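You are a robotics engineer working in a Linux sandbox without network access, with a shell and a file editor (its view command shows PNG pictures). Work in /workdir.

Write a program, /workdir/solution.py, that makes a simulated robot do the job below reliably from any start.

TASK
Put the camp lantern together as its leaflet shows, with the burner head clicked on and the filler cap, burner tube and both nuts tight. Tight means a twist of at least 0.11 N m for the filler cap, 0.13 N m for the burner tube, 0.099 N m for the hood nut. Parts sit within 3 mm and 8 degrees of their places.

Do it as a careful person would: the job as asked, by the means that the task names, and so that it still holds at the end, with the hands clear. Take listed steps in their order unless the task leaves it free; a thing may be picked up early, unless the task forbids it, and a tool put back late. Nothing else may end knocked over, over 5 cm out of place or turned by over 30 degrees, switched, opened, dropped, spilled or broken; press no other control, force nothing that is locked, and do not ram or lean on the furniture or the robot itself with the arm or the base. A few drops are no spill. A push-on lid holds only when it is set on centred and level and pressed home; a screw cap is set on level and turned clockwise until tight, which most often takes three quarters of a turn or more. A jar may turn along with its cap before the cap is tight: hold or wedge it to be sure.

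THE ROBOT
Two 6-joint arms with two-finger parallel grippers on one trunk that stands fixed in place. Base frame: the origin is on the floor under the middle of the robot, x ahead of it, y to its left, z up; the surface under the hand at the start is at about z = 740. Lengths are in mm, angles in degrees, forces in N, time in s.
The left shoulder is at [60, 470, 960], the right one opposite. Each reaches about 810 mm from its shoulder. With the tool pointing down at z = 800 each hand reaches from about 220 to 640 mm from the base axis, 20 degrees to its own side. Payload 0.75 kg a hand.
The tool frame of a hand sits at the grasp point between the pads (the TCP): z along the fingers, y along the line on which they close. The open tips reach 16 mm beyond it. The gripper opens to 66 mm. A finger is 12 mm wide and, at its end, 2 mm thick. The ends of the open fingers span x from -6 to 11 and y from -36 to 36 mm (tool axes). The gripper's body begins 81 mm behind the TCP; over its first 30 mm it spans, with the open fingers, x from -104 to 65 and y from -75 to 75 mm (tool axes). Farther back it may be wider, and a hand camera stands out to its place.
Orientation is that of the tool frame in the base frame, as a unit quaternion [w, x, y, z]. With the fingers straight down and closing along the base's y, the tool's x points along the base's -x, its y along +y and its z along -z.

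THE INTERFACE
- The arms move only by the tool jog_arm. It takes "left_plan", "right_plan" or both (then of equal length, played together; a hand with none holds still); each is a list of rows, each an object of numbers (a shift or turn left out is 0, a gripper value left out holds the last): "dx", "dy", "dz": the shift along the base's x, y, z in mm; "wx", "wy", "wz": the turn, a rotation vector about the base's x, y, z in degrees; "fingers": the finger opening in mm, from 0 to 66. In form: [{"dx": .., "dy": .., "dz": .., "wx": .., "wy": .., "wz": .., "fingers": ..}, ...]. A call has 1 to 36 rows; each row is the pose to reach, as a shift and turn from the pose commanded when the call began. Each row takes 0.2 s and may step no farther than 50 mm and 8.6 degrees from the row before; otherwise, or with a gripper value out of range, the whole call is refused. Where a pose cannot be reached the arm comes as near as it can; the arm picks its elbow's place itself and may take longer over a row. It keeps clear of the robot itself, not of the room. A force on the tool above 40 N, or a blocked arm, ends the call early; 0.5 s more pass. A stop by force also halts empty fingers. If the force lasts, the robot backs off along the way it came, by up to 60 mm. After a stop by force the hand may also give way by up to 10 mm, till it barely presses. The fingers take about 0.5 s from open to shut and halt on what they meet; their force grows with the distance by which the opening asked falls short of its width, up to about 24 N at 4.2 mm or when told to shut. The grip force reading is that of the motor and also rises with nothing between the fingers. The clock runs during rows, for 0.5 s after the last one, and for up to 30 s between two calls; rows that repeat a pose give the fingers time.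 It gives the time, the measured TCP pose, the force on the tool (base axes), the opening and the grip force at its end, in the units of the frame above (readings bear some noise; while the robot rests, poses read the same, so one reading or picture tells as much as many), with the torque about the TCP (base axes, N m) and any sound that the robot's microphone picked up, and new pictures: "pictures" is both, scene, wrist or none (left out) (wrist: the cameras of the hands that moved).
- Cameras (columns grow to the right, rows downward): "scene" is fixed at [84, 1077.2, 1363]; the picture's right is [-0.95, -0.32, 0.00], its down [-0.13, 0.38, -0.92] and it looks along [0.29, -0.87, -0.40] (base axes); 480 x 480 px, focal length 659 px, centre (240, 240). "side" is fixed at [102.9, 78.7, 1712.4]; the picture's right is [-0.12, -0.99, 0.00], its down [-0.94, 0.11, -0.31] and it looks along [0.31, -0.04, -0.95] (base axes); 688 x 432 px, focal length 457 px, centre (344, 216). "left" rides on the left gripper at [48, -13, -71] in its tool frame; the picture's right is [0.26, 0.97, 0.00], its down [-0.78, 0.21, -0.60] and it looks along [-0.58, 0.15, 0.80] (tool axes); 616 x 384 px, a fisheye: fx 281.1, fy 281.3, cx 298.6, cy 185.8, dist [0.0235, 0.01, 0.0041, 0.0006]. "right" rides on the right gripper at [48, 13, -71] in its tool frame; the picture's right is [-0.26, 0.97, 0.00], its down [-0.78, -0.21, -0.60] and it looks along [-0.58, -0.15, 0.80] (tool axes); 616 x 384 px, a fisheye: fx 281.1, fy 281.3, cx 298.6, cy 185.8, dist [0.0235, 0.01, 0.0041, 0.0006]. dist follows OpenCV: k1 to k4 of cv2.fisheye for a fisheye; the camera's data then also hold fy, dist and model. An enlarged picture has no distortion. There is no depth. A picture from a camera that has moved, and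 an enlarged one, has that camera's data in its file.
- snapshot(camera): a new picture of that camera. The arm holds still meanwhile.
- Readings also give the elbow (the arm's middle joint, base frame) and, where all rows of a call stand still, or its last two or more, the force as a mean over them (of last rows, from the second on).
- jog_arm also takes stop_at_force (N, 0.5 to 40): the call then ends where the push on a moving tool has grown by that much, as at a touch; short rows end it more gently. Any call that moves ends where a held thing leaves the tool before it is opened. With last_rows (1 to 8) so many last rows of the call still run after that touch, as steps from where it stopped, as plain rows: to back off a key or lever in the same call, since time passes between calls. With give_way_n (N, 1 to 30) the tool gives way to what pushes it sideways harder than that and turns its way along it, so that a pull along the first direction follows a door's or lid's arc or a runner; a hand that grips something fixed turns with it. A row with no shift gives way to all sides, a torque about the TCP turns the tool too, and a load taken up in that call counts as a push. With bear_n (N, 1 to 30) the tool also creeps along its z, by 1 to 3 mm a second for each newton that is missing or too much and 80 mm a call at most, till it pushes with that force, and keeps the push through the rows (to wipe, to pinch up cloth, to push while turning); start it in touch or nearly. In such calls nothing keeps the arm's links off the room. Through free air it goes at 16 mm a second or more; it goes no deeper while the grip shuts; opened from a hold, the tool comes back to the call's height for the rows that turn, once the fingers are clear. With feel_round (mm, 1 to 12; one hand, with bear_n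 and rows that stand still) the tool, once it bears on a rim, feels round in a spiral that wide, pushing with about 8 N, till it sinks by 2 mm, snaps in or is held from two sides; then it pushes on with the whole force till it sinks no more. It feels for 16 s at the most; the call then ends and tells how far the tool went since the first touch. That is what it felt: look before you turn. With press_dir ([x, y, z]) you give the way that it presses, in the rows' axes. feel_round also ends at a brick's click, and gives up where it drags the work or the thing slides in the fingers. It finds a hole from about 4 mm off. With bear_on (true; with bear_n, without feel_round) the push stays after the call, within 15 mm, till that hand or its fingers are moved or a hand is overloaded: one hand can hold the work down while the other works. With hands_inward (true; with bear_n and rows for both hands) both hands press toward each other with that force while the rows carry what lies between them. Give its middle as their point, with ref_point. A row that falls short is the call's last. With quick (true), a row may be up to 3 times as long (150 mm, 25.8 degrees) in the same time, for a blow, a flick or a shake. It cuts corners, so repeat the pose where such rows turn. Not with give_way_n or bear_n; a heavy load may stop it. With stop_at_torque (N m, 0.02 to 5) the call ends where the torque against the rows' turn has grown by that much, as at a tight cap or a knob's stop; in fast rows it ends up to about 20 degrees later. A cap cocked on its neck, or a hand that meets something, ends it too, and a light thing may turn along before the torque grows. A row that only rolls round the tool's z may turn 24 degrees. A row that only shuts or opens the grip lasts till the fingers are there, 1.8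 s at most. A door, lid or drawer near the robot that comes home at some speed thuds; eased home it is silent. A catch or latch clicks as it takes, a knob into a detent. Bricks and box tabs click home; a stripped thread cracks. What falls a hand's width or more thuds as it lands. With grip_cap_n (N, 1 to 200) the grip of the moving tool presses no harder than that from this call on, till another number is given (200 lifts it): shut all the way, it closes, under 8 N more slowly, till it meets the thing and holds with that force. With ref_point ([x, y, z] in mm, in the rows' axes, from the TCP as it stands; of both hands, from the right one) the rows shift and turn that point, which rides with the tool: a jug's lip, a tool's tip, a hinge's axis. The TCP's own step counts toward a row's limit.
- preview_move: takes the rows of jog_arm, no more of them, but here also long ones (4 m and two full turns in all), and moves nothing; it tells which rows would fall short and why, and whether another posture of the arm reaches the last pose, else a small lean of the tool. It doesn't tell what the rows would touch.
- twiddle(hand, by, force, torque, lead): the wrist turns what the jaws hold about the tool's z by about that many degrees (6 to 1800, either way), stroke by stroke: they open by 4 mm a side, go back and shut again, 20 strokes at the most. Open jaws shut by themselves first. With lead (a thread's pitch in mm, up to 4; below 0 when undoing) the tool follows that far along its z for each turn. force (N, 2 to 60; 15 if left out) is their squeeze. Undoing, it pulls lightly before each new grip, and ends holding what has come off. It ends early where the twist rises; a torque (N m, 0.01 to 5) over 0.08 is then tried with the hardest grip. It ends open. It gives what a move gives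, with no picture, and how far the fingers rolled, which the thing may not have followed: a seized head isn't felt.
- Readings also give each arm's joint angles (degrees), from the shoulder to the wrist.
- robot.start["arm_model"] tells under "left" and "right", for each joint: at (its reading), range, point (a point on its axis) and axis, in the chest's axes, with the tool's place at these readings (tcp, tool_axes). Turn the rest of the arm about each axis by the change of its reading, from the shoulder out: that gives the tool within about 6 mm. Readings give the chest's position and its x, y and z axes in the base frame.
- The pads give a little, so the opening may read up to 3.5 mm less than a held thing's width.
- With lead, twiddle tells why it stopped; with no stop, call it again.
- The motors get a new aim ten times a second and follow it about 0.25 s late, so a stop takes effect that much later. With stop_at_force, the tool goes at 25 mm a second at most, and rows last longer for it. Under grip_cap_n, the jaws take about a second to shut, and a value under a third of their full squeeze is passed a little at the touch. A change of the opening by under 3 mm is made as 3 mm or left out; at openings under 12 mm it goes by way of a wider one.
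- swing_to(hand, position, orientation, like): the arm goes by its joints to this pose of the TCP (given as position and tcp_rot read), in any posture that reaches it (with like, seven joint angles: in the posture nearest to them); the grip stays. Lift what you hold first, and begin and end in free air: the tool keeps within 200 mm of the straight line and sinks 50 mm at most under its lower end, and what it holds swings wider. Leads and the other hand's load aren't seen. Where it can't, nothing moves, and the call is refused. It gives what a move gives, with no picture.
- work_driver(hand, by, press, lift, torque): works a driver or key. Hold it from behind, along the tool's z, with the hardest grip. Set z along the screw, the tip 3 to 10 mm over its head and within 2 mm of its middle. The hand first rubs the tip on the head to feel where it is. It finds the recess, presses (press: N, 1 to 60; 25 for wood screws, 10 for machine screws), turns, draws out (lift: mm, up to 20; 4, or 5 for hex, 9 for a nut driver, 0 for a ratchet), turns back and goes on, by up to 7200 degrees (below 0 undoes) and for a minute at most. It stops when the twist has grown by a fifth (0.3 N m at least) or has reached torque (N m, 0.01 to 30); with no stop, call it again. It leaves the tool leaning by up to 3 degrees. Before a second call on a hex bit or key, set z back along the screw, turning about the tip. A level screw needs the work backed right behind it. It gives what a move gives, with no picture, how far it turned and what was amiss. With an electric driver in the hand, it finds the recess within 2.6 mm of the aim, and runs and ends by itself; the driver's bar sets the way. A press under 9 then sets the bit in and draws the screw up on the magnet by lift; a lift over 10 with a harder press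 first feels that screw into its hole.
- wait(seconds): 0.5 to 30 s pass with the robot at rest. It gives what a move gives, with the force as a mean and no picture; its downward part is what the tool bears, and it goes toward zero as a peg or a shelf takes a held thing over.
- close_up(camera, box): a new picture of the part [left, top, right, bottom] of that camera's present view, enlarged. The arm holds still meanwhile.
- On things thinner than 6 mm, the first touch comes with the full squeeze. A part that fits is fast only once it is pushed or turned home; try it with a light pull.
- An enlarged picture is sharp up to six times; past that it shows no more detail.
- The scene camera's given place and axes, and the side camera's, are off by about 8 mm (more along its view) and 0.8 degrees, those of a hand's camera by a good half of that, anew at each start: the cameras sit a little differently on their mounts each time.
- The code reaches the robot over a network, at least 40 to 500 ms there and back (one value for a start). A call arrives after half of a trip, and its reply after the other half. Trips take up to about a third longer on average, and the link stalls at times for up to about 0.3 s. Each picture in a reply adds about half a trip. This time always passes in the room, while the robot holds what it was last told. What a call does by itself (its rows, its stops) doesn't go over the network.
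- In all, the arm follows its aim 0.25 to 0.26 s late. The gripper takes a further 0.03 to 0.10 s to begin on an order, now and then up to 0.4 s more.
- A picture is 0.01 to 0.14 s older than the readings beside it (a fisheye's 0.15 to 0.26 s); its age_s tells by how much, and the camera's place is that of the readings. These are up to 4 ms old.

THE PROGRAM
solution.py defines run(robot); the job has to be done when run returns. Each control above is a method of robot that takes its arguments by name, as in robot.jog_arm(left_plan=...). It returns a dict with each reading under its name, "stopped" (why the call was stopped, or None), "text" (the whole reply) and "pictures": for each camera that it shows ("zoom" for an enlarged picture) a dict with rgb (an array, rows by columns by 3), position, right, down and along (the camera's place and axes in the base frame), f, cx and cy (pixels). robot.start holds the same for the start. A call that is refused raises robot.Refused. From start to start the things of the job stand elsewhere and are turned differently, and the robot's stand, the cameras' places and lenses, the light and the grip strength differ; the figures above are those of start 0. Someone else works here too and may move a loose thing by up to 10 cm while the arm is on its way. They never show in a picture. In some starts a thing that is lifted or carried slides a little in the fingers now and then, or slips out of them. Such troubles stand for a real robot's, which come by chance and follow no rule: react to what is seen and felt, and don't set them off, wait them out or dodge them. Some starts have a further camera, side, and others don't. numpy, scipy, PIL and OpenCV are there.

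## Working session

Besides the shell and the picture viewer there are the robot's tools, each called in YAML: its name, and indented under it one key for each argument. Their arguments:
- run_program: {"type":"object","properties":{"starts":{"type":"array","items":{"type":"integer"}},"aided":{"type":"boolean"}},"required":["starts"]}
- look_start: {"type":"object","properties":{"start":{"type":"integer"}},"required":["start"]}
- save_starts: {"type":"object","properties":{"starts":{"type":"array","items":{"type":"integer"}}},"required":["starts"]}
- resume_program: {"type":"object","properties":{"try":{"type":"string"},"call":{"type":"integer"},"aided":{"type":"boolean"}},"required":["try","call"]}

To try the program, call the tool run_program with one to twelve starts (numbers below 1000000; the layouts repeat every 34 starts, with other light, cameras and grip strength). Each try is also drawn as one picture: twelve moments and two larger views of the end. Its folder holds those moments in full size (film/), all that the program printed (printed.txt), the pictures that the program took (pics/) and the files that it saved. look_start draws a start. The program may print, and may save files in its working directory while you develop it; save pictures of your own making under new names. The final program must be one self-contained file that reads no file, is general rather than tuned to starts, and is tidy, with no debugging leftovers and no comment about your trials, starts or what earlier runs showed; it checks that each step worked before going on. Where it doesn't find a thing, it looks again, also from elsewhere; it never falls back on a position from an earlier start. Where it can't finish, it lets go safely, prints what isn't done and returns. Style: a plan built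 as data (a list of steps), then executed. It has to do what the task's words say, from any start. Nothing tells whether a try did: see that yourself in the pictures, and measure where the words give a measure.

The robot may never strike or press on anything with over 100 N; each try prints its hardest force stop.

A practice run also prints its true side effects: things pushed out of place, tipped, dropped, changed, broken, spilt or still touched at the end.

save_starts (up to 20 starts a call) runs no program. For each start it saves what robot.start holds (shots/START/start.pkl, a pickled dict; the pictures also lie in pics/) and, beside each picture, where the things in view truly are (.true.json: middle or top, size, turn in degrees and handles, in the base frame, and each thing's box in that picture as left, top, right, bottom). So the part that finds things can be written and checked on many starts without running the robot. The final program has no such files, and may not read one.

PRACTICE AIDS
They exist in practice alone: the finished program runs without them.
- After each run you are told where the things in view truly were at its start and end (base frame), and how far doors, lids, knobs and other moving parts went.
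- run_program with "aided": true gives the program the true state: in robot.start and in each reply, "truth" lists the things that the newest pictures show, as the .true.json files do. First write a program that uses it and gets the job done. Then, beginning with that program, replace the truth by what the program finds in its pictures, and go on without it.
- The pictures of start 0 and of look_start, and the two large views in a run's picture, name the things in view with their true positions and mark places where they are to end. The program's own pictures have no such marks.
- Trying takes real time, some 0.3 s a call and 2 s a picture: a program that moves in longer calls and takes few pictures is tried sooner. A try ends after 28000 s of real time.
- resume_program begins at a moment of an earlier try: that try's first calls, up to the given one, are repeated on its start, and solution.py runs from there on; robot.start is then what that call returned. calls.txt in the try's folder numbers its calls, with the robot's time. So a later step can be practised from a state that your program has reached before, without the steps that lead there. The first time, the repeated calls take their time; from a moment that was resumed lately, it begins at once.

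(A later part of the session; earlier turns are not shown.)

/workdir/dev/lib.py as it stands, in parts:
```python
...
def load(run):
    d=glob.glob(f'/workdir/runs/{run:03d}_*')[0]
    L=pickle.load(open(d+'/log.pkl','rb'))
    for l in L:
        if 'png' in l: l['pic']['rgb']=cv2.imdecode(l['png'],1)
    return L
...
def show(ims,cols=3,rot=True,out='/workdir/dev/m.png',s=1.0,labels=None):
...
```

```bash
cd /workdir; cat dev/lib.py dev/ba.py dev/t2.py dev/shapes0.py dev/t3.py
```

```text
import sys,pickle,json,glob,os
sys.path.insert(0,'/workdir/dev')
for _f in sorted(glob.glob('/workdir/src/*.py')): exec(compile(open(_f).read(),_f,'exec'))
np.set_printoptions(suppress=True,linewidth=200,precision=2)
def load(run):
    d=glob.glob(f'/workdir/runs/{run:03d}_*')[0]
    L=pickle.load(open(d+'/log.pkl','rb'))
    for l in L:
        if 'png' in l: l['pic']['rgb']=cv2.imdecode(l['png'],1)
    return L
def draw(p,things,others=(),sp=5.0,z=1,cols=((255,0,255),(0,255,255),(255,255,0),(0,255,0)),crop=None,gain=1.0):
    im=cv2.resize((p.rgb*float(gain)).clip(0,255).astype('u1'),None,fx=z,fy=z,interpolation=cv2.INTER_CUBIC)
    for i,t in enumerate(things):
        x,_=p.visible_edges(t,[o for o in list(things)+list(others) if o is not t],sp)
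        for u in (p.project(x)+.5)*z-.5: cv2.circle(im,(int(u[0]*8),int(u[1]*8)),5,cols[i%len(cols)],-1,cv2.LINE_AA,3)
    if crop is not None: im=im[int(crop[1]*z):int(crop[3]*z),int(crop[0]*z):int(crop[2]*z)]
    return im
def show(ims,cols=3,rot=True,out='/workdir/dev/m.png',s=1.0,labels=None):
    h=max(i.shape[0] for i in ims);w=max(i.shape[1] for i in ims)
    M=np.zeros((h*((len(ims)+cols-1)//cols),w*cols,3),'u1')
    for k,i in enumerate(ims):
        i=np.ascontiguousarray(i[::-1,::-1] if rot else i)
        if labels: cv2.putText(i,str(labels[k]),(4,22),0,0.7,(255,255,0),2)
        M[k//cols*h:k//cols*h+i.shape[0],k%cols*w:k%cols*w+i.shape[1]]=i
    if s!=1: M=cv2.resize(M,None,fx=s,fy=s,interpolation=cv2.INTER_AREA)
    cv2.imwrite(out,M[...,::-1])
def rays(p,uv):
    uv=np.asarray(uv,float)
    return unit(np.concatenate([(uv-p.centre)/p.f,np.ones(uv.shape[:-1]+(1,))],-1))@p.at[:3,:3].T
from lib import *
from scipy.spatial import cKDTree
def ba(make,par,groups,poses,fixed=(),sched=(14,12,10,8,6,5,4,3,3,2.5,2,2,2),psig=1.5,spread=(5,5,5,2,2,2),pivot=(0,0,0),verbose=True,others=None,priors=None):
    par=dict(par); par0=dict(par); free=[k for k in par if k not in fixed]; poses=[p.copy() for p in poses]
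    starts=[p@pose(pivot) for p in (priors or poses)]
    n=len(free); N=n+6*len(groups)
    for reach in sched:
        S=make(par); Sp=[make({**par,k:par[k]+1e-3}) for k in free]
        Js=[];Os=[];Ws=[]
        for gi,g in enumerate(groups):
            at=poses[gi]; here=at@pose(pivot)
            for v in g:
                th=Placed(S(v) if callable(S) else S,at); x,t=v.visible_edges(th,others[gi] if others else ())
                if len(x)==0: continue
                step=5.0/v.scale(at[:3,3])
                px,nr=v.across(x,t); off,w=nearest_edges(v,px,nr,reach)
                J=np.zeros((len(x),N))
                for j,s2 in enumerate(Sp):
                    e=Placed(s2(v) if callable(s2) else s2,at).edges(v.eye,step); d,i=cKDTree(np.c_[e[:,:3],0.01*abs(e[:,3:6])]).query(np.c_[x,0.01*abs(t)])
                    J[:,j]=np.where(d<0.02,((v.project(e[i,:3])-px)*nr).sum(1)/1e-3,0)
                pull=np.stack([((v.project(x+0.01*a)-px)*nr).sum(1) for a in here[:3,:3].T],1)/0.01
                J[:,n+6*gi:n+6*gi+6]=np.c_[pull,np.radians(np.cross(apply(inv(at),x)-pivot,pull))]
                Js.append(J);Os.append(off);Ws.append(w)
        J=np.vstack(Js);o=np.concatenate(Os);w0=np.concatenate(Ws)
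        off=[np.array([par[k]-par0[k] for k in free])]
        for s,p in zip(starts,poses):
            D=inv(s)@p@pose(pivot); off.append(np.r_[D[:3,3],turn_of(D)])
        off=np.concatenate(off); K=np.diag(1/np.r_[[psig]*n,list(spread)*len(groups)]**2); m=np.zeros(N)
        for _ in range(4):
            w=w0/(1+((o-J@m)/(0.35*reach))**2)/(1.2*reach)**2
            H=J.T*w@J+K; m=np.linalg.solve(H,J.T*w@o-K@off)
        for j,k in enumerate(free): par[k]+=m[j]
        for gi in range(len(groups)):
            q=m[n+6*gi:n+6*gi+6]; poses[gi]=poses[gi]@pose(pivot)@pose(q[:3],q[3:])@pose(np.negative(pivot))
    sd=np.sqrt(np.diag(np.linalg.inv(H)))
    if verbose:
        print('share %.2f'%np.mean(w0*(abs(o-J@m)<1.5)),' '.join(f'{k}={par[k]:.2f}'+(f'({sd[j]:.2f})' if sd[j]>.08 else '') for j,k in enumerate(free)))
    return par,poses
def P(s): return {a.split('=')[0]:float(a.split('=')[1].split('(')[0]) for a in s.split()}
class NS:
    def __init__(s,d): s.__dict__.update(d)
from ba import *
L=[l for l in load(9) if l['tag'].startswith('tank')]
def tank(d):
    p=NS(d)
    sh=[(p.R-p.fr+p.fr*np.cos(a),p.H-p.fz+p.fz*np.sin(a),0) for a in np.radians([0,20,40,60])]
    return [Lathe([(0,p.f0),(p.F,p.f0),(p.F,p.f1,0),(p.R,p.f2),*sh,(p.T,p.H),(p.B,p.H),(p.B,p.b1),(p.B2,p.b2),(0,p.b2)]),
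      Lathe([(p.ur,p.H),(p.ur,p.u1),(p.ur2,p.u2),(p.ui,p.u2),(p.ui,40)],(0,p.uy)),Lathe([(p.nr,p.H),(p.nr,p.n1),(p.nr2,p.n2),(0,p.n2)],(0,-p.ny)),
      Hull(box((-p.px,p.px),(-p.py,p.py),(p.b2,p.p1))+box((-p.px+p.pc,p.px-p.pc),(-p.py+p.pc,p.py-p.pc),(p.p2,))),Lathe([(p.sr,p.p2),(p.sr,p.s1),(p.sr2,p.s2),(0,p.s2)]),
      Placed([Lathe([(0,p.k0),(p.kr,p.k0),(p.kr,p.k1),(0,p.k1)]),Lathe([(p.ks,p.R,0),(p.ks,p.k0)])],pose((0,0,p.kz),(0,-90,0)))]
par=P('f0=0 F=57.5 f1=3 f2=6.5 R=55 fr=8 fz=10 T=49.2 H=52 B=22.8 b1=55 B2=20.9 b2=57 ur=8.3 u1=56.3 ur2=7.6 u2=57 ui=5.3 uy=40 nr=7.8 n1=60.8 nr2=6.6 n2=62 ny=40 px=5.9 py=6.85 p1=84.5 p2=86.3 pc=1.7 sr=3.8 s1=95.8 sr2=2.6 s2=97.3 k0=65 k1=71 kr=11 ks=1.8 kz=35')
if __name__=='__main__':
    G=[[Picture(l['pic'],camera_pose(l['pic'])) for l in L[i:i+2]] for i in range(0,len(L),2)][:8]
    poses=[fit(g,tank(par),pose([529,49,742],(-1.1,.7,0)),[8,8,8,1,1,1],search=10,pivot=(0,0,55)).at for g in G]
    par,poses=ba(tank,par,G,poses,fixed=('uy','H'),pivot=(0,0,55),sched=(6,5,4,4,3,3,2.5,2,2,2,2))
    for p in poses: print(p[:3,3],turn_of(p))
    show([draw(G[i][j],[Placed(tank(par),poses[i])],sp=9) for i,j in((0,1),(3,0),(3,1),(5,0))],2)
from ba import *
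def plunger(d):
    p=NS(d); return [Lathe([(p.s,20,0),(p.s,p.k0),(p.r0,p.k0),(p.r,p.k0+p.c0),(p.r,p.k1),(p.r2,50),(0,50)])]
def cap(d):
    p=NS(d); return [Lathe([(0,0),(p.r,0),(p.r,p.g),(p.r,p.k1),(p.r2,p.h),(0,p.h)])]
def tube(d):
    p=NS(d); return [Lathe([(0,0),(p.r,0),(p.r,p.a1),(p.r1,p.a2),(p.m,p.a2),(p.m,p.b),(p.t,p.b),(p.t,p.c1),(p.t2,p.h),(0,p.h)])]
def nut(d):
    p=NS(d); return [Lathe([(0,0),(p.s,0),(p.s,p.a),(p.r,p.a),(p.r,p.k1),(p.r2,p.h),(p.i,p.h),(p.i,10,0)])]
def head(d):
    p=NS(d); return [Lathe([(0,0),(p.r,0),(p.r,p.a),(p.m,p.a),(p.m,p.b,0),(p.t,p.h),(0,p.h)])]
def mantle(d):
    p=NS(d); return [Lathe([(0,0),(p.r,0),(p.r,p.a),(p.R,p.a+.3,0),(p.R2,p.b,0),(p.R3,p.c,0),(p.R4,p.d,0),(p.R5,p.h,0),(0,p.h)])]
def collar(d):
    p=NS(d); return [Lathe([(p.i,0),(p.r,0),(p.r,p.a),(p.r2,p.h),(p.i,p.h),(p.i,0)])]
def frame(d):
    p=NS(d)
    h=[(p.hx,p.hy,p.b),(-p.hx,p.hy,p.b),(-p.hx,-p.hy,p.b),(p.hx,-p.hy,p.b)]
    return [Lathe([(0,0),(p.r,p.z0),(p.r,p.a),(p.o,p.a),(p.o,p.c),(p.i,p.c),(p.i,p.f),(p.br,p.f),(p.br,p.b),(0,p.b)]),Lines([(h[i],h[i-1]) for i in range(4)])]+[
      Lathe([(p.s,p.a),(p.s,p.t0),(p.s,p.t1),(p.s2,p.h),(0,p.h)],(0,y)) for y in(p.y,-p.y)]
def hood(d):
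    p=NS(d); return [Lathe([(0,0),(p.r,0),(p.r,p.a),(p.k,p.a2),(p.k,p.b,0),(p.k2,p.c,0),(p.k3,p.d,0),(0,p.h)])]+[Lathe([(p.i+.5,p.a+.01,0),(p.i,p.a+.01),(p.i,p.a-.01,0)],(0,y)) for y in(p.y,-p.y)]
def block(d):
    p=NS(d); return [Hull(box((-p.x,p.x),(-p.y,p.y),(0,p.h)))]
S=dict(plunger=(plunger,'s=2.3 k0=37 r0=8.3 c0=0.6 r=8.8 k1=49 r2=7.8',('r',),[328,154,745],(0,0,44)),
 cap=(cap,'r=11.8 g=9.5 k1=13 r2=10.8 h=14',('h',),[333,96,767],(0,0,7)),
 tube=(tube,'r=8.8 a1=11.3 r1=8.1 a2=12 m=6.5 b=22 t=4 c1=26.6 t2=2.7 h=28',('h',),[338,38,767],(0,0,14)),
 nut=(nut,'s=5.3 a=10 r=7.6 k1=20.4 r2=7.1 h=21 i=2.7',('h',),[409,102,767],(0,0,14)),
 head=(head,'r=13 a=3 m=8 b=11.5 t=6.6 h=14',('r',),[414,44,767],(0,0,7)),
 mantle=(mantle,'r=11.5 a=11 R=11.8 R2=12 b=16 R3=11 c=21 R4=8 d=25 R5=3.5 h=27',('h',),[624,165,740],(0,0,14)),
 collar=(collar,'r=27 a=27.4 r2=26.4 i=24 h=28',('r',),[589,296,740],(0,0,20)),
 frame=(frame,'r=42 z0=0 a=3 o=32.5 c=9 i=30 f=3 br=12 b=8 hx=6.4 hy=7.4 s=2.4 t0=74 t1=84 s2=1.5 h=85 y=38',('r',),[396,-55,740],(0,0,8)),
 hood=(hood,'r=47 a=2.5 a2=2.5 k=20 b=10 k2=18 c=13 k3=10 d=15.3 h=16 i=3.1 y=38',('r','h'),[575,-118,740],(0,0,3)))
if __name__=='__main__':
    ims=[]
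    for nm in sys.argv[1:]:
        mk,par,fx,at,pv=S[nm];par=P(par)
        G=[[Picture(l['pic'],camera_pose(l['pic']))] for l in load(9) if l['tag']==nm]
        left=nm not in('frame','hood')
        g0=pose(np.array(at)+((5,0,3) if left else 0),(-1.1,.75,0) if left else (0,0,14 if nm=='hood' else 1))
        poses=[]
        for g in G:
            f=fit(g,mk(par),g0,[6,6,6,1,1,2],search=14,pivot=pv)
            f=fit(g,mk(par),f.at,[6,6,6,1,1,2],search=2,pivot=pv); poses.append(f.at)
        print(nm); par,poses=ba(mk,par,G,poses,fixed=fx,pivot=pv,sched=(12,10,8,6,5,4,4,3,3,2.5,2,2),spread=(6,6,6,1,1,2))
        for p in poses: print('  ',p[:3,3],turn_of(p))
        ims+=[draw(g[0],[Placed(mk(par),p)],sp=8,crop=(110,110,510,510) if nm in('plunger','cap','tube','nut','head','mantle') else None,gain=1.3) for g,p in list(zip(G,poses))[:2]]
    show(ims,4 if ims[0].shape[0]<500 else 3)
from ba import *
L=load(8)
def tool(r,h):
    q=r[h+'_tcp_rot'];T=np.eye(4);T[:3,:3]=Rotation.from_quat([*q[1:],q[0]]).as_matrix();T[:3,3]=r[h+'_position'];return T
own=[l for l in L if l['tag']=='own']
V=[]
for l in own:
    p=Picture(l['pic'],inv(tool(l['r'],l['h']))@camera_pose(l['pic']));p.gap=l['r'][l['h']+'_finger_gap'];V.append(p);print(p.gap,p.eye,turn_of(p.at))
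def tri(obs):
    A=[];b=[]
    for v,sg,uv in obs:
        d=rays(v,np.array(uv)/0.7);e=v.eye-np.array([0,sg*v.gap/2,0]);M=np.eye(3)-np.outer(d,d);A.append(M);b.append(M@e)
    return np.linalg.lstsq(np.vstack(A),np.concatenate(b),rcond=None)[0]
print('front',tri([(V[0],-1,(96,140)),(V[1],-1,(135,150)),(V[2],-1,(169,159))]),tri([(V[0],1,(315,197)),(V[1],1,(283,188)),(V[2],1,(251,180))]))
print('back',tri([(V[0],-1,(96,174)),(V[1],-1,(134,181)),(V[2],-1,(167,188))]),tri([(V[0],1,(303,228)),(V[1],1,(270,217)),(V[2],1,(240,208))]))
print('notch',tri([(V[0],-1,(68,187)),(V[1],-1,(114,197)),(V[2],-1,(153,207))]),tri([(V[0],1,(326,246)),(V[1],1,(288,238)),(V[2],1,(254,230))]))
def fing(d):
    p=NS(d)
    def f(v):
        out=[]
        for s in(1,-1):
            g=v.gap/2; z=p.zt-40
            pts=[(p.xf,g+p.y0,p.zt),(p.xb,g+p.y0,p.zt),(p.xf,g+p.y0+p.t,p.zt),(p.xb,g+p.y0+p.t,p.zt),(p.Xf,g+p.yi,z),(p.Xb,g+p.yi,z),(p.Xf,g+p.yo,z),(p.Xb,g+p.yo,z)]
            pts=np.array(pts)*(1,s,1); H=Hull(pts); k=(H.ends[:,:,2]>z+1).any(1); H.ends=H.ends[k];H.normals=H.normals[k]; out.append(H)
        return out
    return f
par=P('xf=6 xb=-3 y0=0 t=1.2 zt=16 Xf=24 Xb=-12 yi=6 yo=20')
if __name__=='__main__':
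    O=[]
    for l in L[8:14]:
        p=Picture(l['pic'],inv(tool(l['r'],'right'))@camera_pose(l['pic']));p.gap=l['r']['right_finger_gap'];O.append(p)
    show([draw(v,[Placed(fing(par)(v))],gain=1.6) for v in (V[0],V[2],V[5],O[0],O[2],O[4])],3,rot=False)
```

```bash
cd /workdir; cat dev/kin.py dev/base.py dev/layouts.py dev/mont.py; cat solution.py | tail -80
```

```text
import numpy as np
from scipy.spatial.transform import Rotation as Rot
IDX=[0,1,3,4,5,6]
class Kin:
    def __init__(s,start,h):
        m=start['arm_model'][h]
        s.c=np.array([0,0,960.])
        s.q0=np.radians(np.array(m['at'])[IDX]); s.pt=np.array(m['point'])[IDX]+s.c
        s.ax=np.array(m['axis'])[IDX]; s.ax/=np.linalg.norm(s.ax,axis=1)[:,None]
        s.tcp=np.array(m['tcp'])+s.c; s.R0=Rot.from_matrix(np.array(m['tool_axes']).T).as_matrix()
    def fk(s,q):
        R=np.eye(3);t=np.zeros(3);A=[];P=[]
        for a,p,d in zip(s.ax,s.pt,q-s.q0):
            A.append(R@a);P.append(R@p+t)
            Q=Rot.from_rotvec(a*d).as_matrix(); t=t+R@(p-Q@p); R=R@Q
        p=R@s.tcp+t;A=np.array(A)
        return p,R@s.R0,np.vstack([np.cross(A,p-np.array(P)).T,A.T])
    def ik(s,p,R,q):
        q=np.array(q,float)
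        for i in range(30):
            p1,R1,J=s.fk(q)
            e=np.r_[p-p1,Rot.from_matrix(R@R1.T).as_rotvec()]
            dq=np.linalg.solve(J,e); q+=dq
            if abs(dq).max()<1e-7: break
        return q
def Rq(q): return Rot.from_quat([q[1],q[2],q[3],q[0]]).as_matrix()
import numpy as np, cv2
from PIL import Image
from scipy.spatial.transform import Rotation as Rot
def R_of(q): return Rot.from_quat([q[1],q[2],q[3],q[0]])
DOWN=Rot.from_matrix(np.diag([-1.,1,-1]))
def ori(yaw=0,pitch=0):
    return Rot.from_euler('z',yaw,degrees=True)*Rot.from_euler('y',-pitch,degrees=True)*DOWN
class B:
    def __init__(s,robot):
        s.r=robot; s.last=robot.start
        s.cmd={h:(np.array(robot.start[h+'_position'],float),R_of(robot.start[h+'_tcp_rot'])) for h in('left','right')}
    def go(s,h,p,R=None,step=30,ang=8,fingers=None,hold=0,**kw):
        p0,R0=s.cmd[h]; p=np.array(p,float); R=R0 if R is None else R
        w=(R*R0.inv()).as_rotvec(degrees=True); d=p-p0
        n=max(1,int(np.ceil(max(np.linalg.norm(d)/step,np.linalg.norm(w)/ang))))
        if n+hold>36:
            s.go(h,p0+d/2,Rot.from_rotvec(w/2,degrees=True)*R0,step,ang,fingers)
            return s.go(h,p,R,step,ang,fingers,hold,**kw)
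        rows=[]
        for i in range(n+hold):
            t=min(1,(i+1)/n)
            row=dict(zip(('dx','dy','dz','wx','wy','wz'),map(float,[*(d*t),*(w*t)])))
            if fingers is not None: row['fingers']=fingers
            rows.append(row)
        s.last=s.r.jog_arm(**{h+'_plan':rows},**kw)
        s.cmd[h]=(p,R)
        L=s.last
        print(h,'cmd',p.round(1),'err',(np.array(L[h+'_position'])-p).round(1),(R_of(L[h+'_tcp_rot'])*R.inv()).as_rotvec(degrees=True).round(1),'F',L[h+'_contact_force'],L['stopped'], L[h+'_joint angles'])
        return s.last
def project(pic,P):
    d=np.asarray(P,float)-pic['position']
    x,y,z=d@pic['right'],d@pic['down'],d@pic['along']
    if pic.get('model')=='fisheye':
        r=np.hypot(x,y);th=np.arctan2(r,z);k=pic['dist']
        td=th*(1+k[0]*th**2+k[1]*th**4+k[2]*th**6+k[3]*th**8)
        return np.stack([pic['cx']+pic['f']*td*x/r,pic['cy']+pic['fy']*td*y/r],-1)
    return np.stack([pic['cx']+pic['f']*x/z,pic['cy']+pic['f']*y/z],-1)
def zoom(robot,h,pic,P,size):
    u=project(pic,P); d=np.linalg.norm(np.array(P)-pic['position']); w=max(52,281*size/d/2)
    box=[max(0,u[0]-w),max(0,u[1]-w),min(616,u[0]+w),min(384,u[1]+w)]
    return robot.close_up(camera=h,box=[int(x) for x in box])
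import pickle
class Log:
    def __init__(s,b): s.b=b; s.L=[]
    def add(s,tag,h,pic):
        L=s.b.last
        s.L.append(dict(tag=tag,h=h,pic={k:v for k,v in pic.items() if k!='rgb'},png=cv2.imencode('.png',pic['rgb'])[1],r={k:v for k,v in L.items() if k not in('pictures','text')}))
    def box(s,tag,h,box):
        r=s.b.r.close_up(camera=h,box=[int(x) for x in box]); s.add(tag,h,r['pictures']['zoom'])
    def cam(s,h):
        L=s.b.last; p=dict(s.b.r.start['pictures'][h]); S=s.b.r.start
        T=R_of(L[h+'_tcp_rot'])*R_of(S[h+'_tcp_rot']).inv()
        p['position']=np.array(L[h+'_position'])+T.apply(p['position']-np.array(S[h+'_position']))
        for k in('right','down','along'): p[k]=T.apply(p[k])
        return p
    def at(s,tag,h,P,size):
        r=zoom(s.b.r,h,s.cam(h),P,size); s.add(tag,h,r['pictures']['zoom'])
    def save(s): pickle.dump(s.L,open('log.pkl','wb'))
import json,glob,pickle,numpy as np,cv2
def truth(s):
    T={}
    for f in glob.glob(f'/workdir/shots/{s}/pics/*.true.json'):
        for t in json.load(open(f))['things']:
            T[(t['name'],tuple(t['centre']))]=t
    return list(T.values())
def start(s): return pickle.load(open(f'/workdir/shots/{s}/start.pkl','rb'))
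if __name__=='__main__':
    tiles=[]
    for s in [0,5,19,24,26,31,28,23,20,6,2,33]:
        p=start(s)['pictures']['side']
        xs=np.arange(820,120,-2.);ys=np.arange(500,-450,-2.)
        X,Y=np.meshgrid(xs,ys,indexing='ij')
        d=np.stack([X,Y,0*X+740],-1)-p['position']
        u=p['cx']+p['f']*(d@p['right'])/(d@p['along']);v=p['cy']+p['f']*(d@p['down'])/(d@p['along'])
        im=cv2.remap(p['rgb'],u.astype('f4'),v.astype('f4'),cv2.INTER_LINEAR)
        px=lambda x,y:(int((500-y)/2),int((820-x)/2))
        cv2.circle(im,px(60,470),280,(255,0,0),1);cv2.circle(im,px(60,-470),280,(0,0,255),1)
        for x in range(200,800,100): cv2.putText(im,str(x),(0,px(x,0)[1]+3),0,0.3,(0,255,255));cv2.line(im,(20,px(x,0)[1]),(470,px(x,0)[1]),(0,200,200),1)
        for y in range(-400,500,100): cv2.putText(im,str(y),(px(0,y)[0]-8,345),0,0.3,(0,255,255))
        for t in truth(s):
            c=t['centre']
            if 'block' in t['name']:
                a=np.radians(t['yaw']);e1=np.array([np.cos(a),np.sin(a)])*85;e2=np.array([-np.sin(a),np.cos(a)])*65
                cv2.polylines(im,[np.array([px(*(np.array(c[:2])+i*e1+j*e2)) for i,j in((1,1),(1,-1),(-1,-1),(-1,1))])],True,(255,0,255))
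            else: cv2.circle(im,px(*c[:2]),int(t['size'][0]/4),(255,0,255))
        cv2.putText(im,str(s),(440,20),0,0.6,(255,255,0))
        tiles.append(im)
    M=np.vstack([np.hstack(tiles[i:i+3]) for i in range(0,12,3)])
    cv2.imwrite('/workdir/dev/m.png',M[...,::-1])
import sys
from PIL import Image, ImageDraw
def mont(files,out,cols=2,rot=False,scale=1.0,label=True):
    ims=[Image.open(f).convert('RGB') for f in files]
    if rot: ims=[i.rotate(180) for i in ims]
    if scale!=1: ims=[i.resize((int(i.width*scale),int(i.height*scale)),Image.LANCZOS) for i in ims]
    w=max(i.width for i in ims);h=max(i.height for i in ims)
    rows=(len(ims)+cols-1)//cols
    M=Image.new('RGB',(w*cols,h*rows))
    for k,i in enumerate(ims):
        if label: ImageDraw.Draw(i).text((3,3),files[k].split('/')[-1],fill=(255,255,0))
        M.paste(i,((k%cols)*w,(k//cols)*h))
    M.save(out)
if __name__=='__main__':
    import argparse
    a=argparse.ArgumentParser();a.add_argument('f',nargs='+');a.add_argument('-c',type=int,default=2);a.add_argument('-r',action='store_true');a.add_argument('-s',type=float,default=1);a.add_argument('-o',default='/workdir/dev/m.png')
    a=a.parse_args(); mont(a.f,a.o,a.c,a.r,a.s)
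        s.r=robot; s.last=robot.start
        s.cmd={h:(np.array(robot.start[h+'_position'],float),R_of(robot.start[h+'_tcp_rot'])) for h in('left','right')}
    def go(s,h,p,R=None,step=30,ang=8,fingers=None,hold=0,**kw):
        p0,R0=s.cmd[h]; p=np.array(p,float); R=R0 if R is None else R
        w=(R*R0.inv()).as_rotvec(degrees=True); d=p-p0
        n=max(1,int(np.ceil(max(np.linalg.norm(d)/step,np.linalg.norm(w)/ang))))
        if n+hold>36:
            s.go(h,p0+d/2,Rot.from_rotvec(w/2,degrees=True)*R0,step,ang,fingers)
            return s.go(h,p,R,step,ang,fingers,hold,**kw)
        rows=[]
        for i in range(n+hold):
            t=min(1,(i+1)/n)
            row=dict(zip(('dx','dy','dz','wx','wy','wz'),map(float,[*(d*t),*(w*t)])))
            if fingers is not None: row['fingers']=fingers
            rows.append(row)
        s.last=s.r.jog_arm(**{h+'_plan':rows},**kw)
        s.cmd[h]=(p,R)
        L=s.last
        print(h,'cmd',p.round(1),'err',(np.array(L[h+'_position'])-p).round(1),(R_of(L[h+'_tcp_rot'])*R.inv()).as_rotvec(degrees=True).round(1),'F',L[h+'_contact_force'],L['stopped'], L[h+'_joint angles'])
        return s.last
def project(pic,P):
    d=np.asarray(P,float)-pic['position']
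    x,y,z=d@pic['right'],d@pic['down'],d@pic['along']
    if pic.get('model')=='fisheye':
        r=np.hypot(x,y);th=np.arctan2(r,z);k=pic['dist']
        td=th*(1+k[0]*th**2+k[1]*th**4+k[2]*th**6+k[3]*th**8)
        return np.stack([pic['cx']+pic['f']*td*x/r,pic['cy']+pic['fy']*td*y/r],-1)
    return np.stack([pic['cx']+pic['f']*x/z,pic['cy']+pic['f']*y/z],-1)
def zoom(robot,h,pic,P,size):
    u=project(pic,P); d=np.linalg.norm(np.array(P)-pic['position']); w=max(52,281*size/d/2)
    box=[max(0,u[0]-w),max(0,u[1]-w),min(616,u[0]+w),min(384,u[1]+w)]
    return robot.close_up(camera=h,box=[int(x) for x in box])
import pickle
class Log:
    def __init__(s,b): s.b=b; s.L=[]
    def add(s,tag,h,pic):
        L=s.b.last
        s.L.append(dict(tag=tag,h=h,pic={k:v for k,v in pic.items() if k!='rgb'},png=cv2.imencode('.png',pic['rgb'])[1],r={k:v for k,v in L.items() if k not in('pictures','text')}))
    def box(s,tag,h,box):
        r=s.b.r.close_up(camera=h,box=[int(x) for x in box]); s.add(tag,h,r['pictures']['zoom'])
    def cam(s,h):
        L=s.b.last; p=dict(s.b.r.start['pictures'][h]); S=s.b.r.start
        T=R_of(L[h+'_tcp_rot'])*R_of(S[h+'_tcp_rot']).inv()
        p['position']=np.array(L[h+'_position'])+T.apply(p['position']-np.array(S[h+'_position']))
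        for k in('right','down','along'): p[k]=T.apply(p[k])
        return p
    def at(s,tag,h,P,size):
        r=zoom(s.b.r,h,s.cam(h),P,size); s.add(tag,h,r['pictures']['zoom'])
    def save(s): pickle.dump(s.L,open('log.pkl','wb'))
def run(robot):
    b=B(robot); g=Log(b)
    def view(tag,h,P,yaw,pitch,dist,size,side=0):
        R=ori(yaw,pitch); c=np.array([48,-13 if h=='left' else 13,-71.]); aim=np.array([0,side,24.])-c; aim/=np.linalg.norm(aim)
        b.go(h,np.array(P)-R.apply(c+aim*dist),R,hold=2)
        g.at(tag,h,P,size)
    b.go('right',[300,-300,1000],ori(30,0))
    T=[523,50,795]
    for yaw,pitch,d in ((-40,15,200),(-10,20,200),(-70,20,200),(-42,35,190),(-42,28,150),(-70,38,190),(-10,38,190),(-110,25,210),(25,25,210)):
        view('tank','left',T,yaw,pitch,d,150)
        g.at('tanktop','left',[523,50,812],100)
    b.go('left',[450,200,950],ori(-30,10))
    for yaw,pitch,d in ((-30,20,160),(-30,35,150),(20,5,150)):
        view('collar','left',[589,296,754],yaw,pitch,d,80)
    for yaw,pitch,d in ((-30,20,150),(-30,35,150)):
        view('mantle','left',[624,165,754],yaw,pitch,d,50)
    b.go('left',[450,200,950],ori(-30,10))
    for yaw,pitch,d in ((0,0,220),(-90,0,220),(-45,30,200)):
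        view('block','left',[371,99,774],yaw,pitch,d,220)
    for nm,P in (('plunger',[328,154,785]),('cap',[333,96,778]),('tube',[338,38,783]),('nut',[409,102,781]),('head',[414,44,778])):
        for yaw,pitch,d in ((-50,0,130),(-50,30,140)):
            view(nm,'left',P,yaw,pitch,d,45)
    b.go('left',[330,300,1000],ori(-30,0))
    for yaw,pitch,d in ((40,0,200),(0,15,190),(70,30,190),(20,35,190)):
        view('frame','right',[396,-55,775],yaw,pitch,d,130)
    b.go('right',[480,-150,950],ori(30,10))
    for yaw,pitch,d in ((40,15,170),(0,25,170),(50,35,170)):
        view('hood','right',[575,-118,748],yaw,pitch,d,120)
    for yaw,pitch,d in ((30,0,180),(0,15,180),(30,35,180)):
        view('globe','right',[542,-259,774],yaw,pitch,d,110)
    g.save()
```

View /workdir/start0/pics/000_side.png

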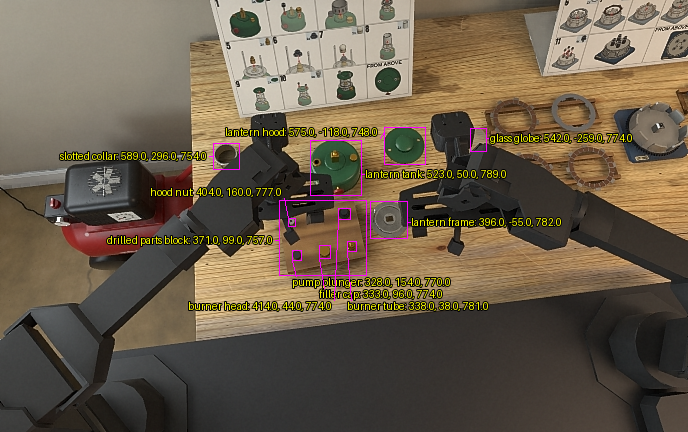

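View /workdir/start0/pics/000_left.png

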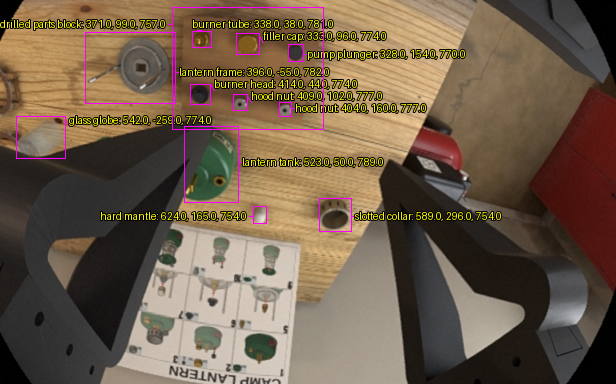

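View /workdir/start0/pics/000_scene.png

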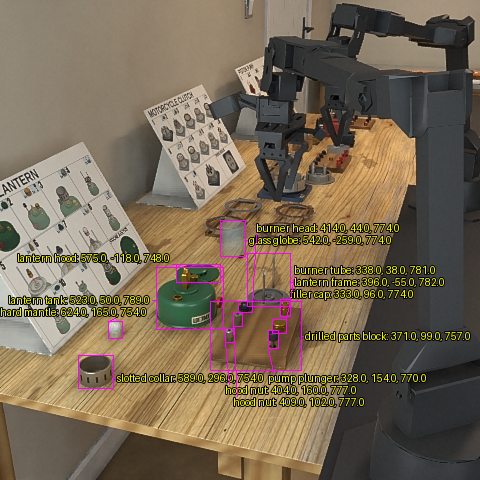

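```bash
cd /workdir; ls start0 start0/pics shots/0 shots/0/pics runs/009_start0 | head -80; cat shots/0/pics/000_side.true.json | head -80
```

```text
runs/009_start0:
calls.txt
film
film.png
log.pkl
pics
printed.txt
solution.py

shots/0:
pics
start.pkl

shots/0/pics:
000_left.json
000_left.png
000_left.true.json
000_right.json
000_right.png
000_right.true.json
000_scene.json
000_scene.png
000_scene.true.json
000_side.json
000_side.png
000_side.true.json

start0:
pics

start0/pics:
000_left.json
000_left.png
000_right.json
000_right.png
000_scene.json
000_scene.png
000_side.json
000_side.png
{"time_s": 0.0, "things": [{"name": "pump plunger", "centre": [328.0, 154.0, 770.0], "size": [18.0, 18.0, 50.0], "yaw": -85.0, "tilt": 0, "foot_top_z": [745.0, 795.0], "box": [292, 250, 301, 260]}, {"name": "slotted collar", "centre": [589.0, 296.0, 754.0], "size": [54.0, 54.0, 28.0], "yaw": -55.0, "tilt": 0, "foot_top_z": [740.0, 768.0], "box": [213, 143, 239, 169]}, {"name": "lantern frame", "centre": [396.0, -55.0, 782.0], "size": [84.0, 84.0, 85.0], "yaw": -89.0, "tilt": 0, "foot_top_z": [740.0, 825.0], "box": [370, 201, 407, 238]}, {"name": "hard mantle", "centre": [624.0, 165.0, 754.0], "size": [24.0, 24.0, 27.0], "yaw": -100.0, "tilt": 0, "foot_top_z": [740.0, 767.0]}, {"name": "glass globe", "centre": [542.0, -259.0, 774.0], "size": [58.0, 58.0, 68.0], "yaw": -75.0, "tilt": 0, "foot_top_z": [740.0, 808.0], "box": [470, 128, 486, 151]}, {"name": "lantern hood", "centre": [575.0, -118.0, 748.0], "size": [94.0, 94.0, 16.0], "yaw": -76.0, "tilt": 0, "foot_top_z": [740.0, 756.0], "box": [384, 127, 425, 164]}, {"name": "filler cap", "centre": [333.0, 96.0, 774.0], "size": [24.0, 24.0, 14.0], "yaw": -85.0, "tilt": 0, "foot_top_z": [767.0, 781.0], "box": [319, 245, 330, 258]}, {"name":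 "burner tube", "centre": [338.0, 38.0, 781.0], "size": [18.0, 18.0, 28.0], "yaw": -85.0, "tilt": 0, "foot_top_z": [767.0, 795.0], "box": [347, 241, 356, 251]}, {"name": "burner head", "centre": [414.0, 44.0, 774.0], "size": [26.0, 26.0, 14.0], "yaw": -85.0, "tilt": 0, "foot_top_z": [767.0, 781.0], "box": [338, 208, 350, 219]}, {"name": "hood nut", "centre": [404.0, 160.0, 777.0], "size": [16.0, 15.0, 21.0], "yaw": -85.0, "tilt": 0, "foot_top_z": [767.0, 788.0], "box": [288, 218, 295, 226]}, {"name": "hood nut", "centre": [409.0, 102.0, 777.0], "size": [16.0, 15.0, 21.0], "yaw": -85.0, "tilt": 0, "foot_top_z": [767.0, 788.0]}, {"name": "drilled parts block", "centre": [371.0, 99.0, 757.0], "size": [170.0, 130.0, 34.0], "yaw": -85.0, "tilt": 0, "foot_top_z": [740.0, 774.0], "box": [279, 200, 366, 275]}, {"name": "lantern tank", "centre": [523.0, 50.0, 789.0], "size": [116.0, 130.0, 98.0], "yaw": -90.0, "tilt": 0, "foot_top_z": [740.0, 838.0], "box": [310, 140, 361, 195]}]}
```

```bash
cd /workdir; ls pics; for d in runs/*; do echo $d $(ls $d/pics | wc -l); done; cat runs/003_start0/calls.txt | head -40; ls runs/003_start0/pics runs/004_start0/pics
```

```text
runs/003_start0 18
runs/004_start0 32
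runs/005_start0 56
runs/006_start0 40
runs/007_start0 8
runs/008_start23 38
runs/009_start0 100
1 0.2 s close_up
2 0.9 s close_up
3 1.5 s preview_move
4 4.9 s jog_arm
5 5.7 s close_up
runs/003_start0/pics:
000_left.json
000_left.png
000_right.json
000_right.png
000_scene.json
000_scene.png
000_side.json
000_side.png
001_zoom.json
001_zoom.png
002_zoom.json
002_zoom.png
004_left.json
004_left.png
004_scene.json
004_scene.png
005_zoom.json
005_zoom.png

runs/004_start0/pics:
000_left.json
000_left.png
000_right.json
000_right.png
000_scene.json
000_scene.png
000_side.json
000_side.png
001_left.json
001_left.png
002_zoom.json
002_zoom.png
003_left.json
003_left.png
005_zoom.json
005_zoom.png
006_left.json
006_left.png
007_zoom.json
007_zoom.png
008_left.json
008_left.png
009_zoom.json
009_zoom.png
011_left.json
011_left.png
012_zoom.json
012_zoom.png
013_left.json
013_left.png
014_zoom.json
014_zoom.png
```

```bash
cd /workdir; python3 dev/mont.py -c 3 runs/003_start0/pics/001_zoom.png runs/003_start0/pics/002_zoom.png runs/003_start0/pics/005_zoom.png -o dev/m.png; python3 dev/mont.py -r -c 3 runs/004_start0/pics/*zoom.png -o dev/m1.png
```

```text
(no output)
```

View /workdir/dev/m.png

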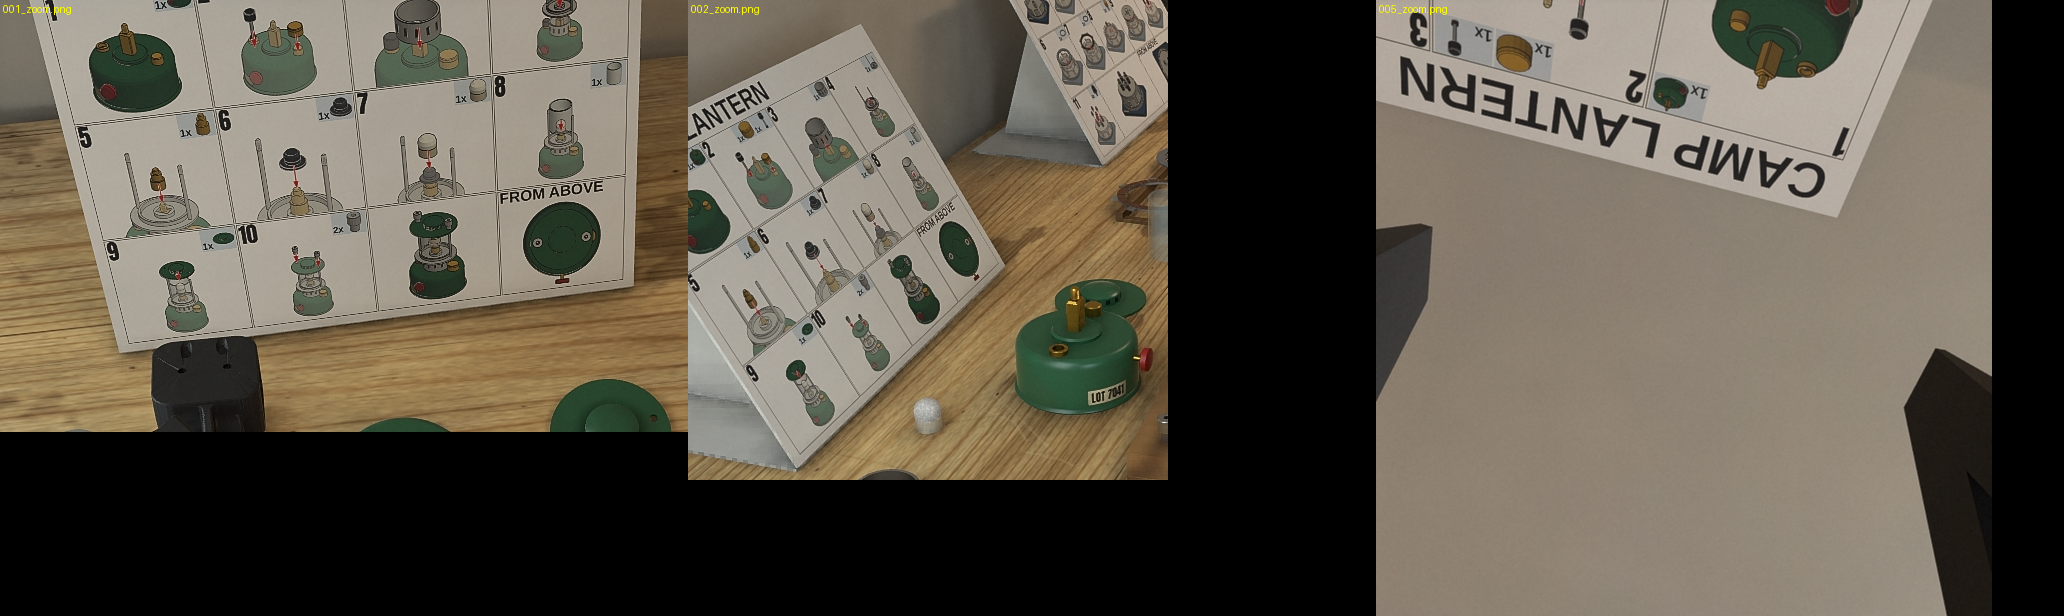

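View /workdir/dev/m1.png

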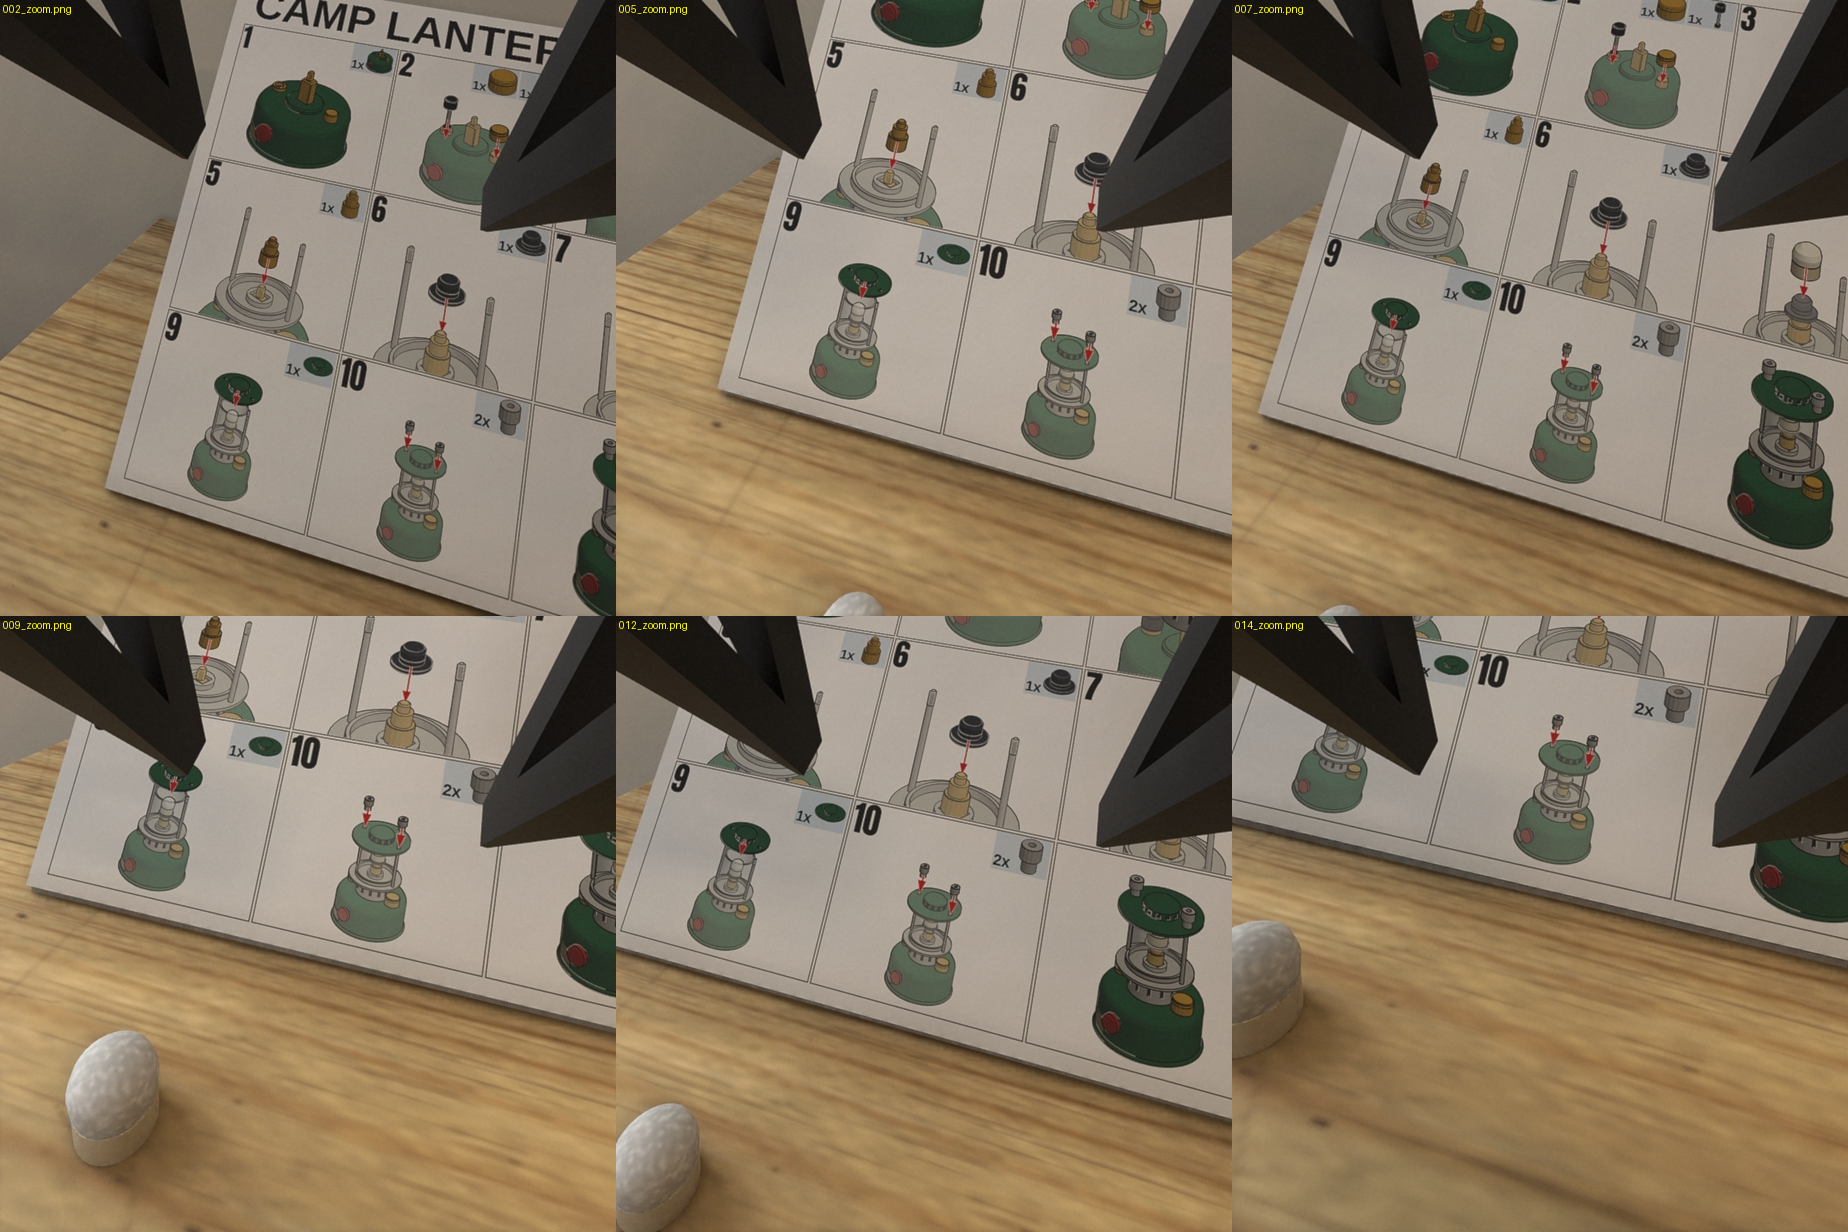

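```bash
cd /workdir/dev; cat > v1.py <<'E'
from lib import *
L=load(8)
for i,l in enumerate(L): print(i,l['tag'],l['h'],l['r']['left_position'],l['r']['left_tcp_rot'],l['r']['right_position'],l['r']['right_tcp_rot'],l['r']['right_finger_gap'],round(l['pic']['f']))
show([(l['pic']['rgb']*1.8).clip(0,255).astype('u1') for l in L[6:]],4,s=0.75,labels=list(range(6,30)))
E
python3 v1.py
```

```text
0 own left [328.1, 329.0, 950.6] [-0.007, 0.258, 0.966, -0.004] [297.8, -281.6, 899.6] [-0.01, -0.259, 0.966, 0.006] 66.0 464
1 own left [328.0, 329.1, 950.5] [-0.006, 0.258, 0.966, -0.004] [297.5, -282.0, 899.5] [-0.01, -0.259, 0.966, 0.006] 66.0 464
2 own left [328.1, 329.6, 950.2] [-0.006, 0.257, 0.966, -0.004] [297.2, -282.2, 899.4] [-0.01, -0.259, 0.966, 0.006] 66.0 464
3 own left [328.1, 329.6, 950.2] [-0.005, 0.257, 0.966, -0.004] [297.1, -282.3, 899.5] [-0.01, -0.258, 0.966, 0.006] 66.0 464
4 own right [328.0, 329.6, 950.3] [-0.005, 0.257, 0.966, -0.004] [297.0, -282.4, 899.5] [-0.01, -0.258, 0.966, 0.006] 66.0 464
5 own right [327.9, 329.6, 950.3] [-0.005, 0.257, 0.966, -0.004] [297.0, -282.5, 899.7] [-0.008, -0.258, 0.966, 0.004] 43.9 464
6 own right [327.9, 329.6, 950.4] [-0.005, 0.257, 0.966, -0.004] [296.8, -282.2, 899.8] [-0.008, -0.257, 0.966, 0.005] 24.0 464
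7 own right [327.8, 329.6, 950.6] [-0.005, 0.257, 0.966, -0.004] [296.9, -282.5, 899.9] [-0.009, -0.258, 0.966, 0.006] 0.0 464
8 other90 left [298.0, 133.0, 933.2] [0.295, 0.638, 0.642, -0.305] [298.6, -24.2, 931.1] [-0.007, -0.705, 0.71, 0.009] 30.0 758
9 other45 left [298.2, 132.5, 933.6] [0.295, 0.639, 0.641, -0.306] [299.7, -23.3, 931.0] [-0.006, -0.384, 0.923, 0.006] 30.0 755
10 other0 left [298.4, 132.1, 934.0] [0.295, 0.639, 0.641, -0.306] [299.9, -22.0, 929.1] [0.002, -0.003, 1.0, 0.002] 30.0 755
11 other-45 left [298.5, 131.8, 934.1] [0.296, 0.639, 0.641, -0.306] [299.3, -23.7, 928.4] [0.006, 0.381, 0.925, -0.003] 30.0 755
12 other-90 left [298.6, 131.6, 934.2] [0.296, 0.639, 0.641, -0.306] [298.8, -23.1, 930.8] [0.012, 0.706, 0.708, -0.006] 30.0 751
13 other135 left [298.6, 131.8, 933.8] [0.296, 0.639, 0.641, -0.306] [298.5, -23.1, 931.0] [0.014, 0.83, 0.557, -0.008] 30.0 755
14 other180 left [298.6, 131.6, 933.8] [0.296, 0.639, 0.641, -0.306] [301.0, -22.5, 929.2] [0.01, 0.564, 0.826, -0.007] 30.0 755
```

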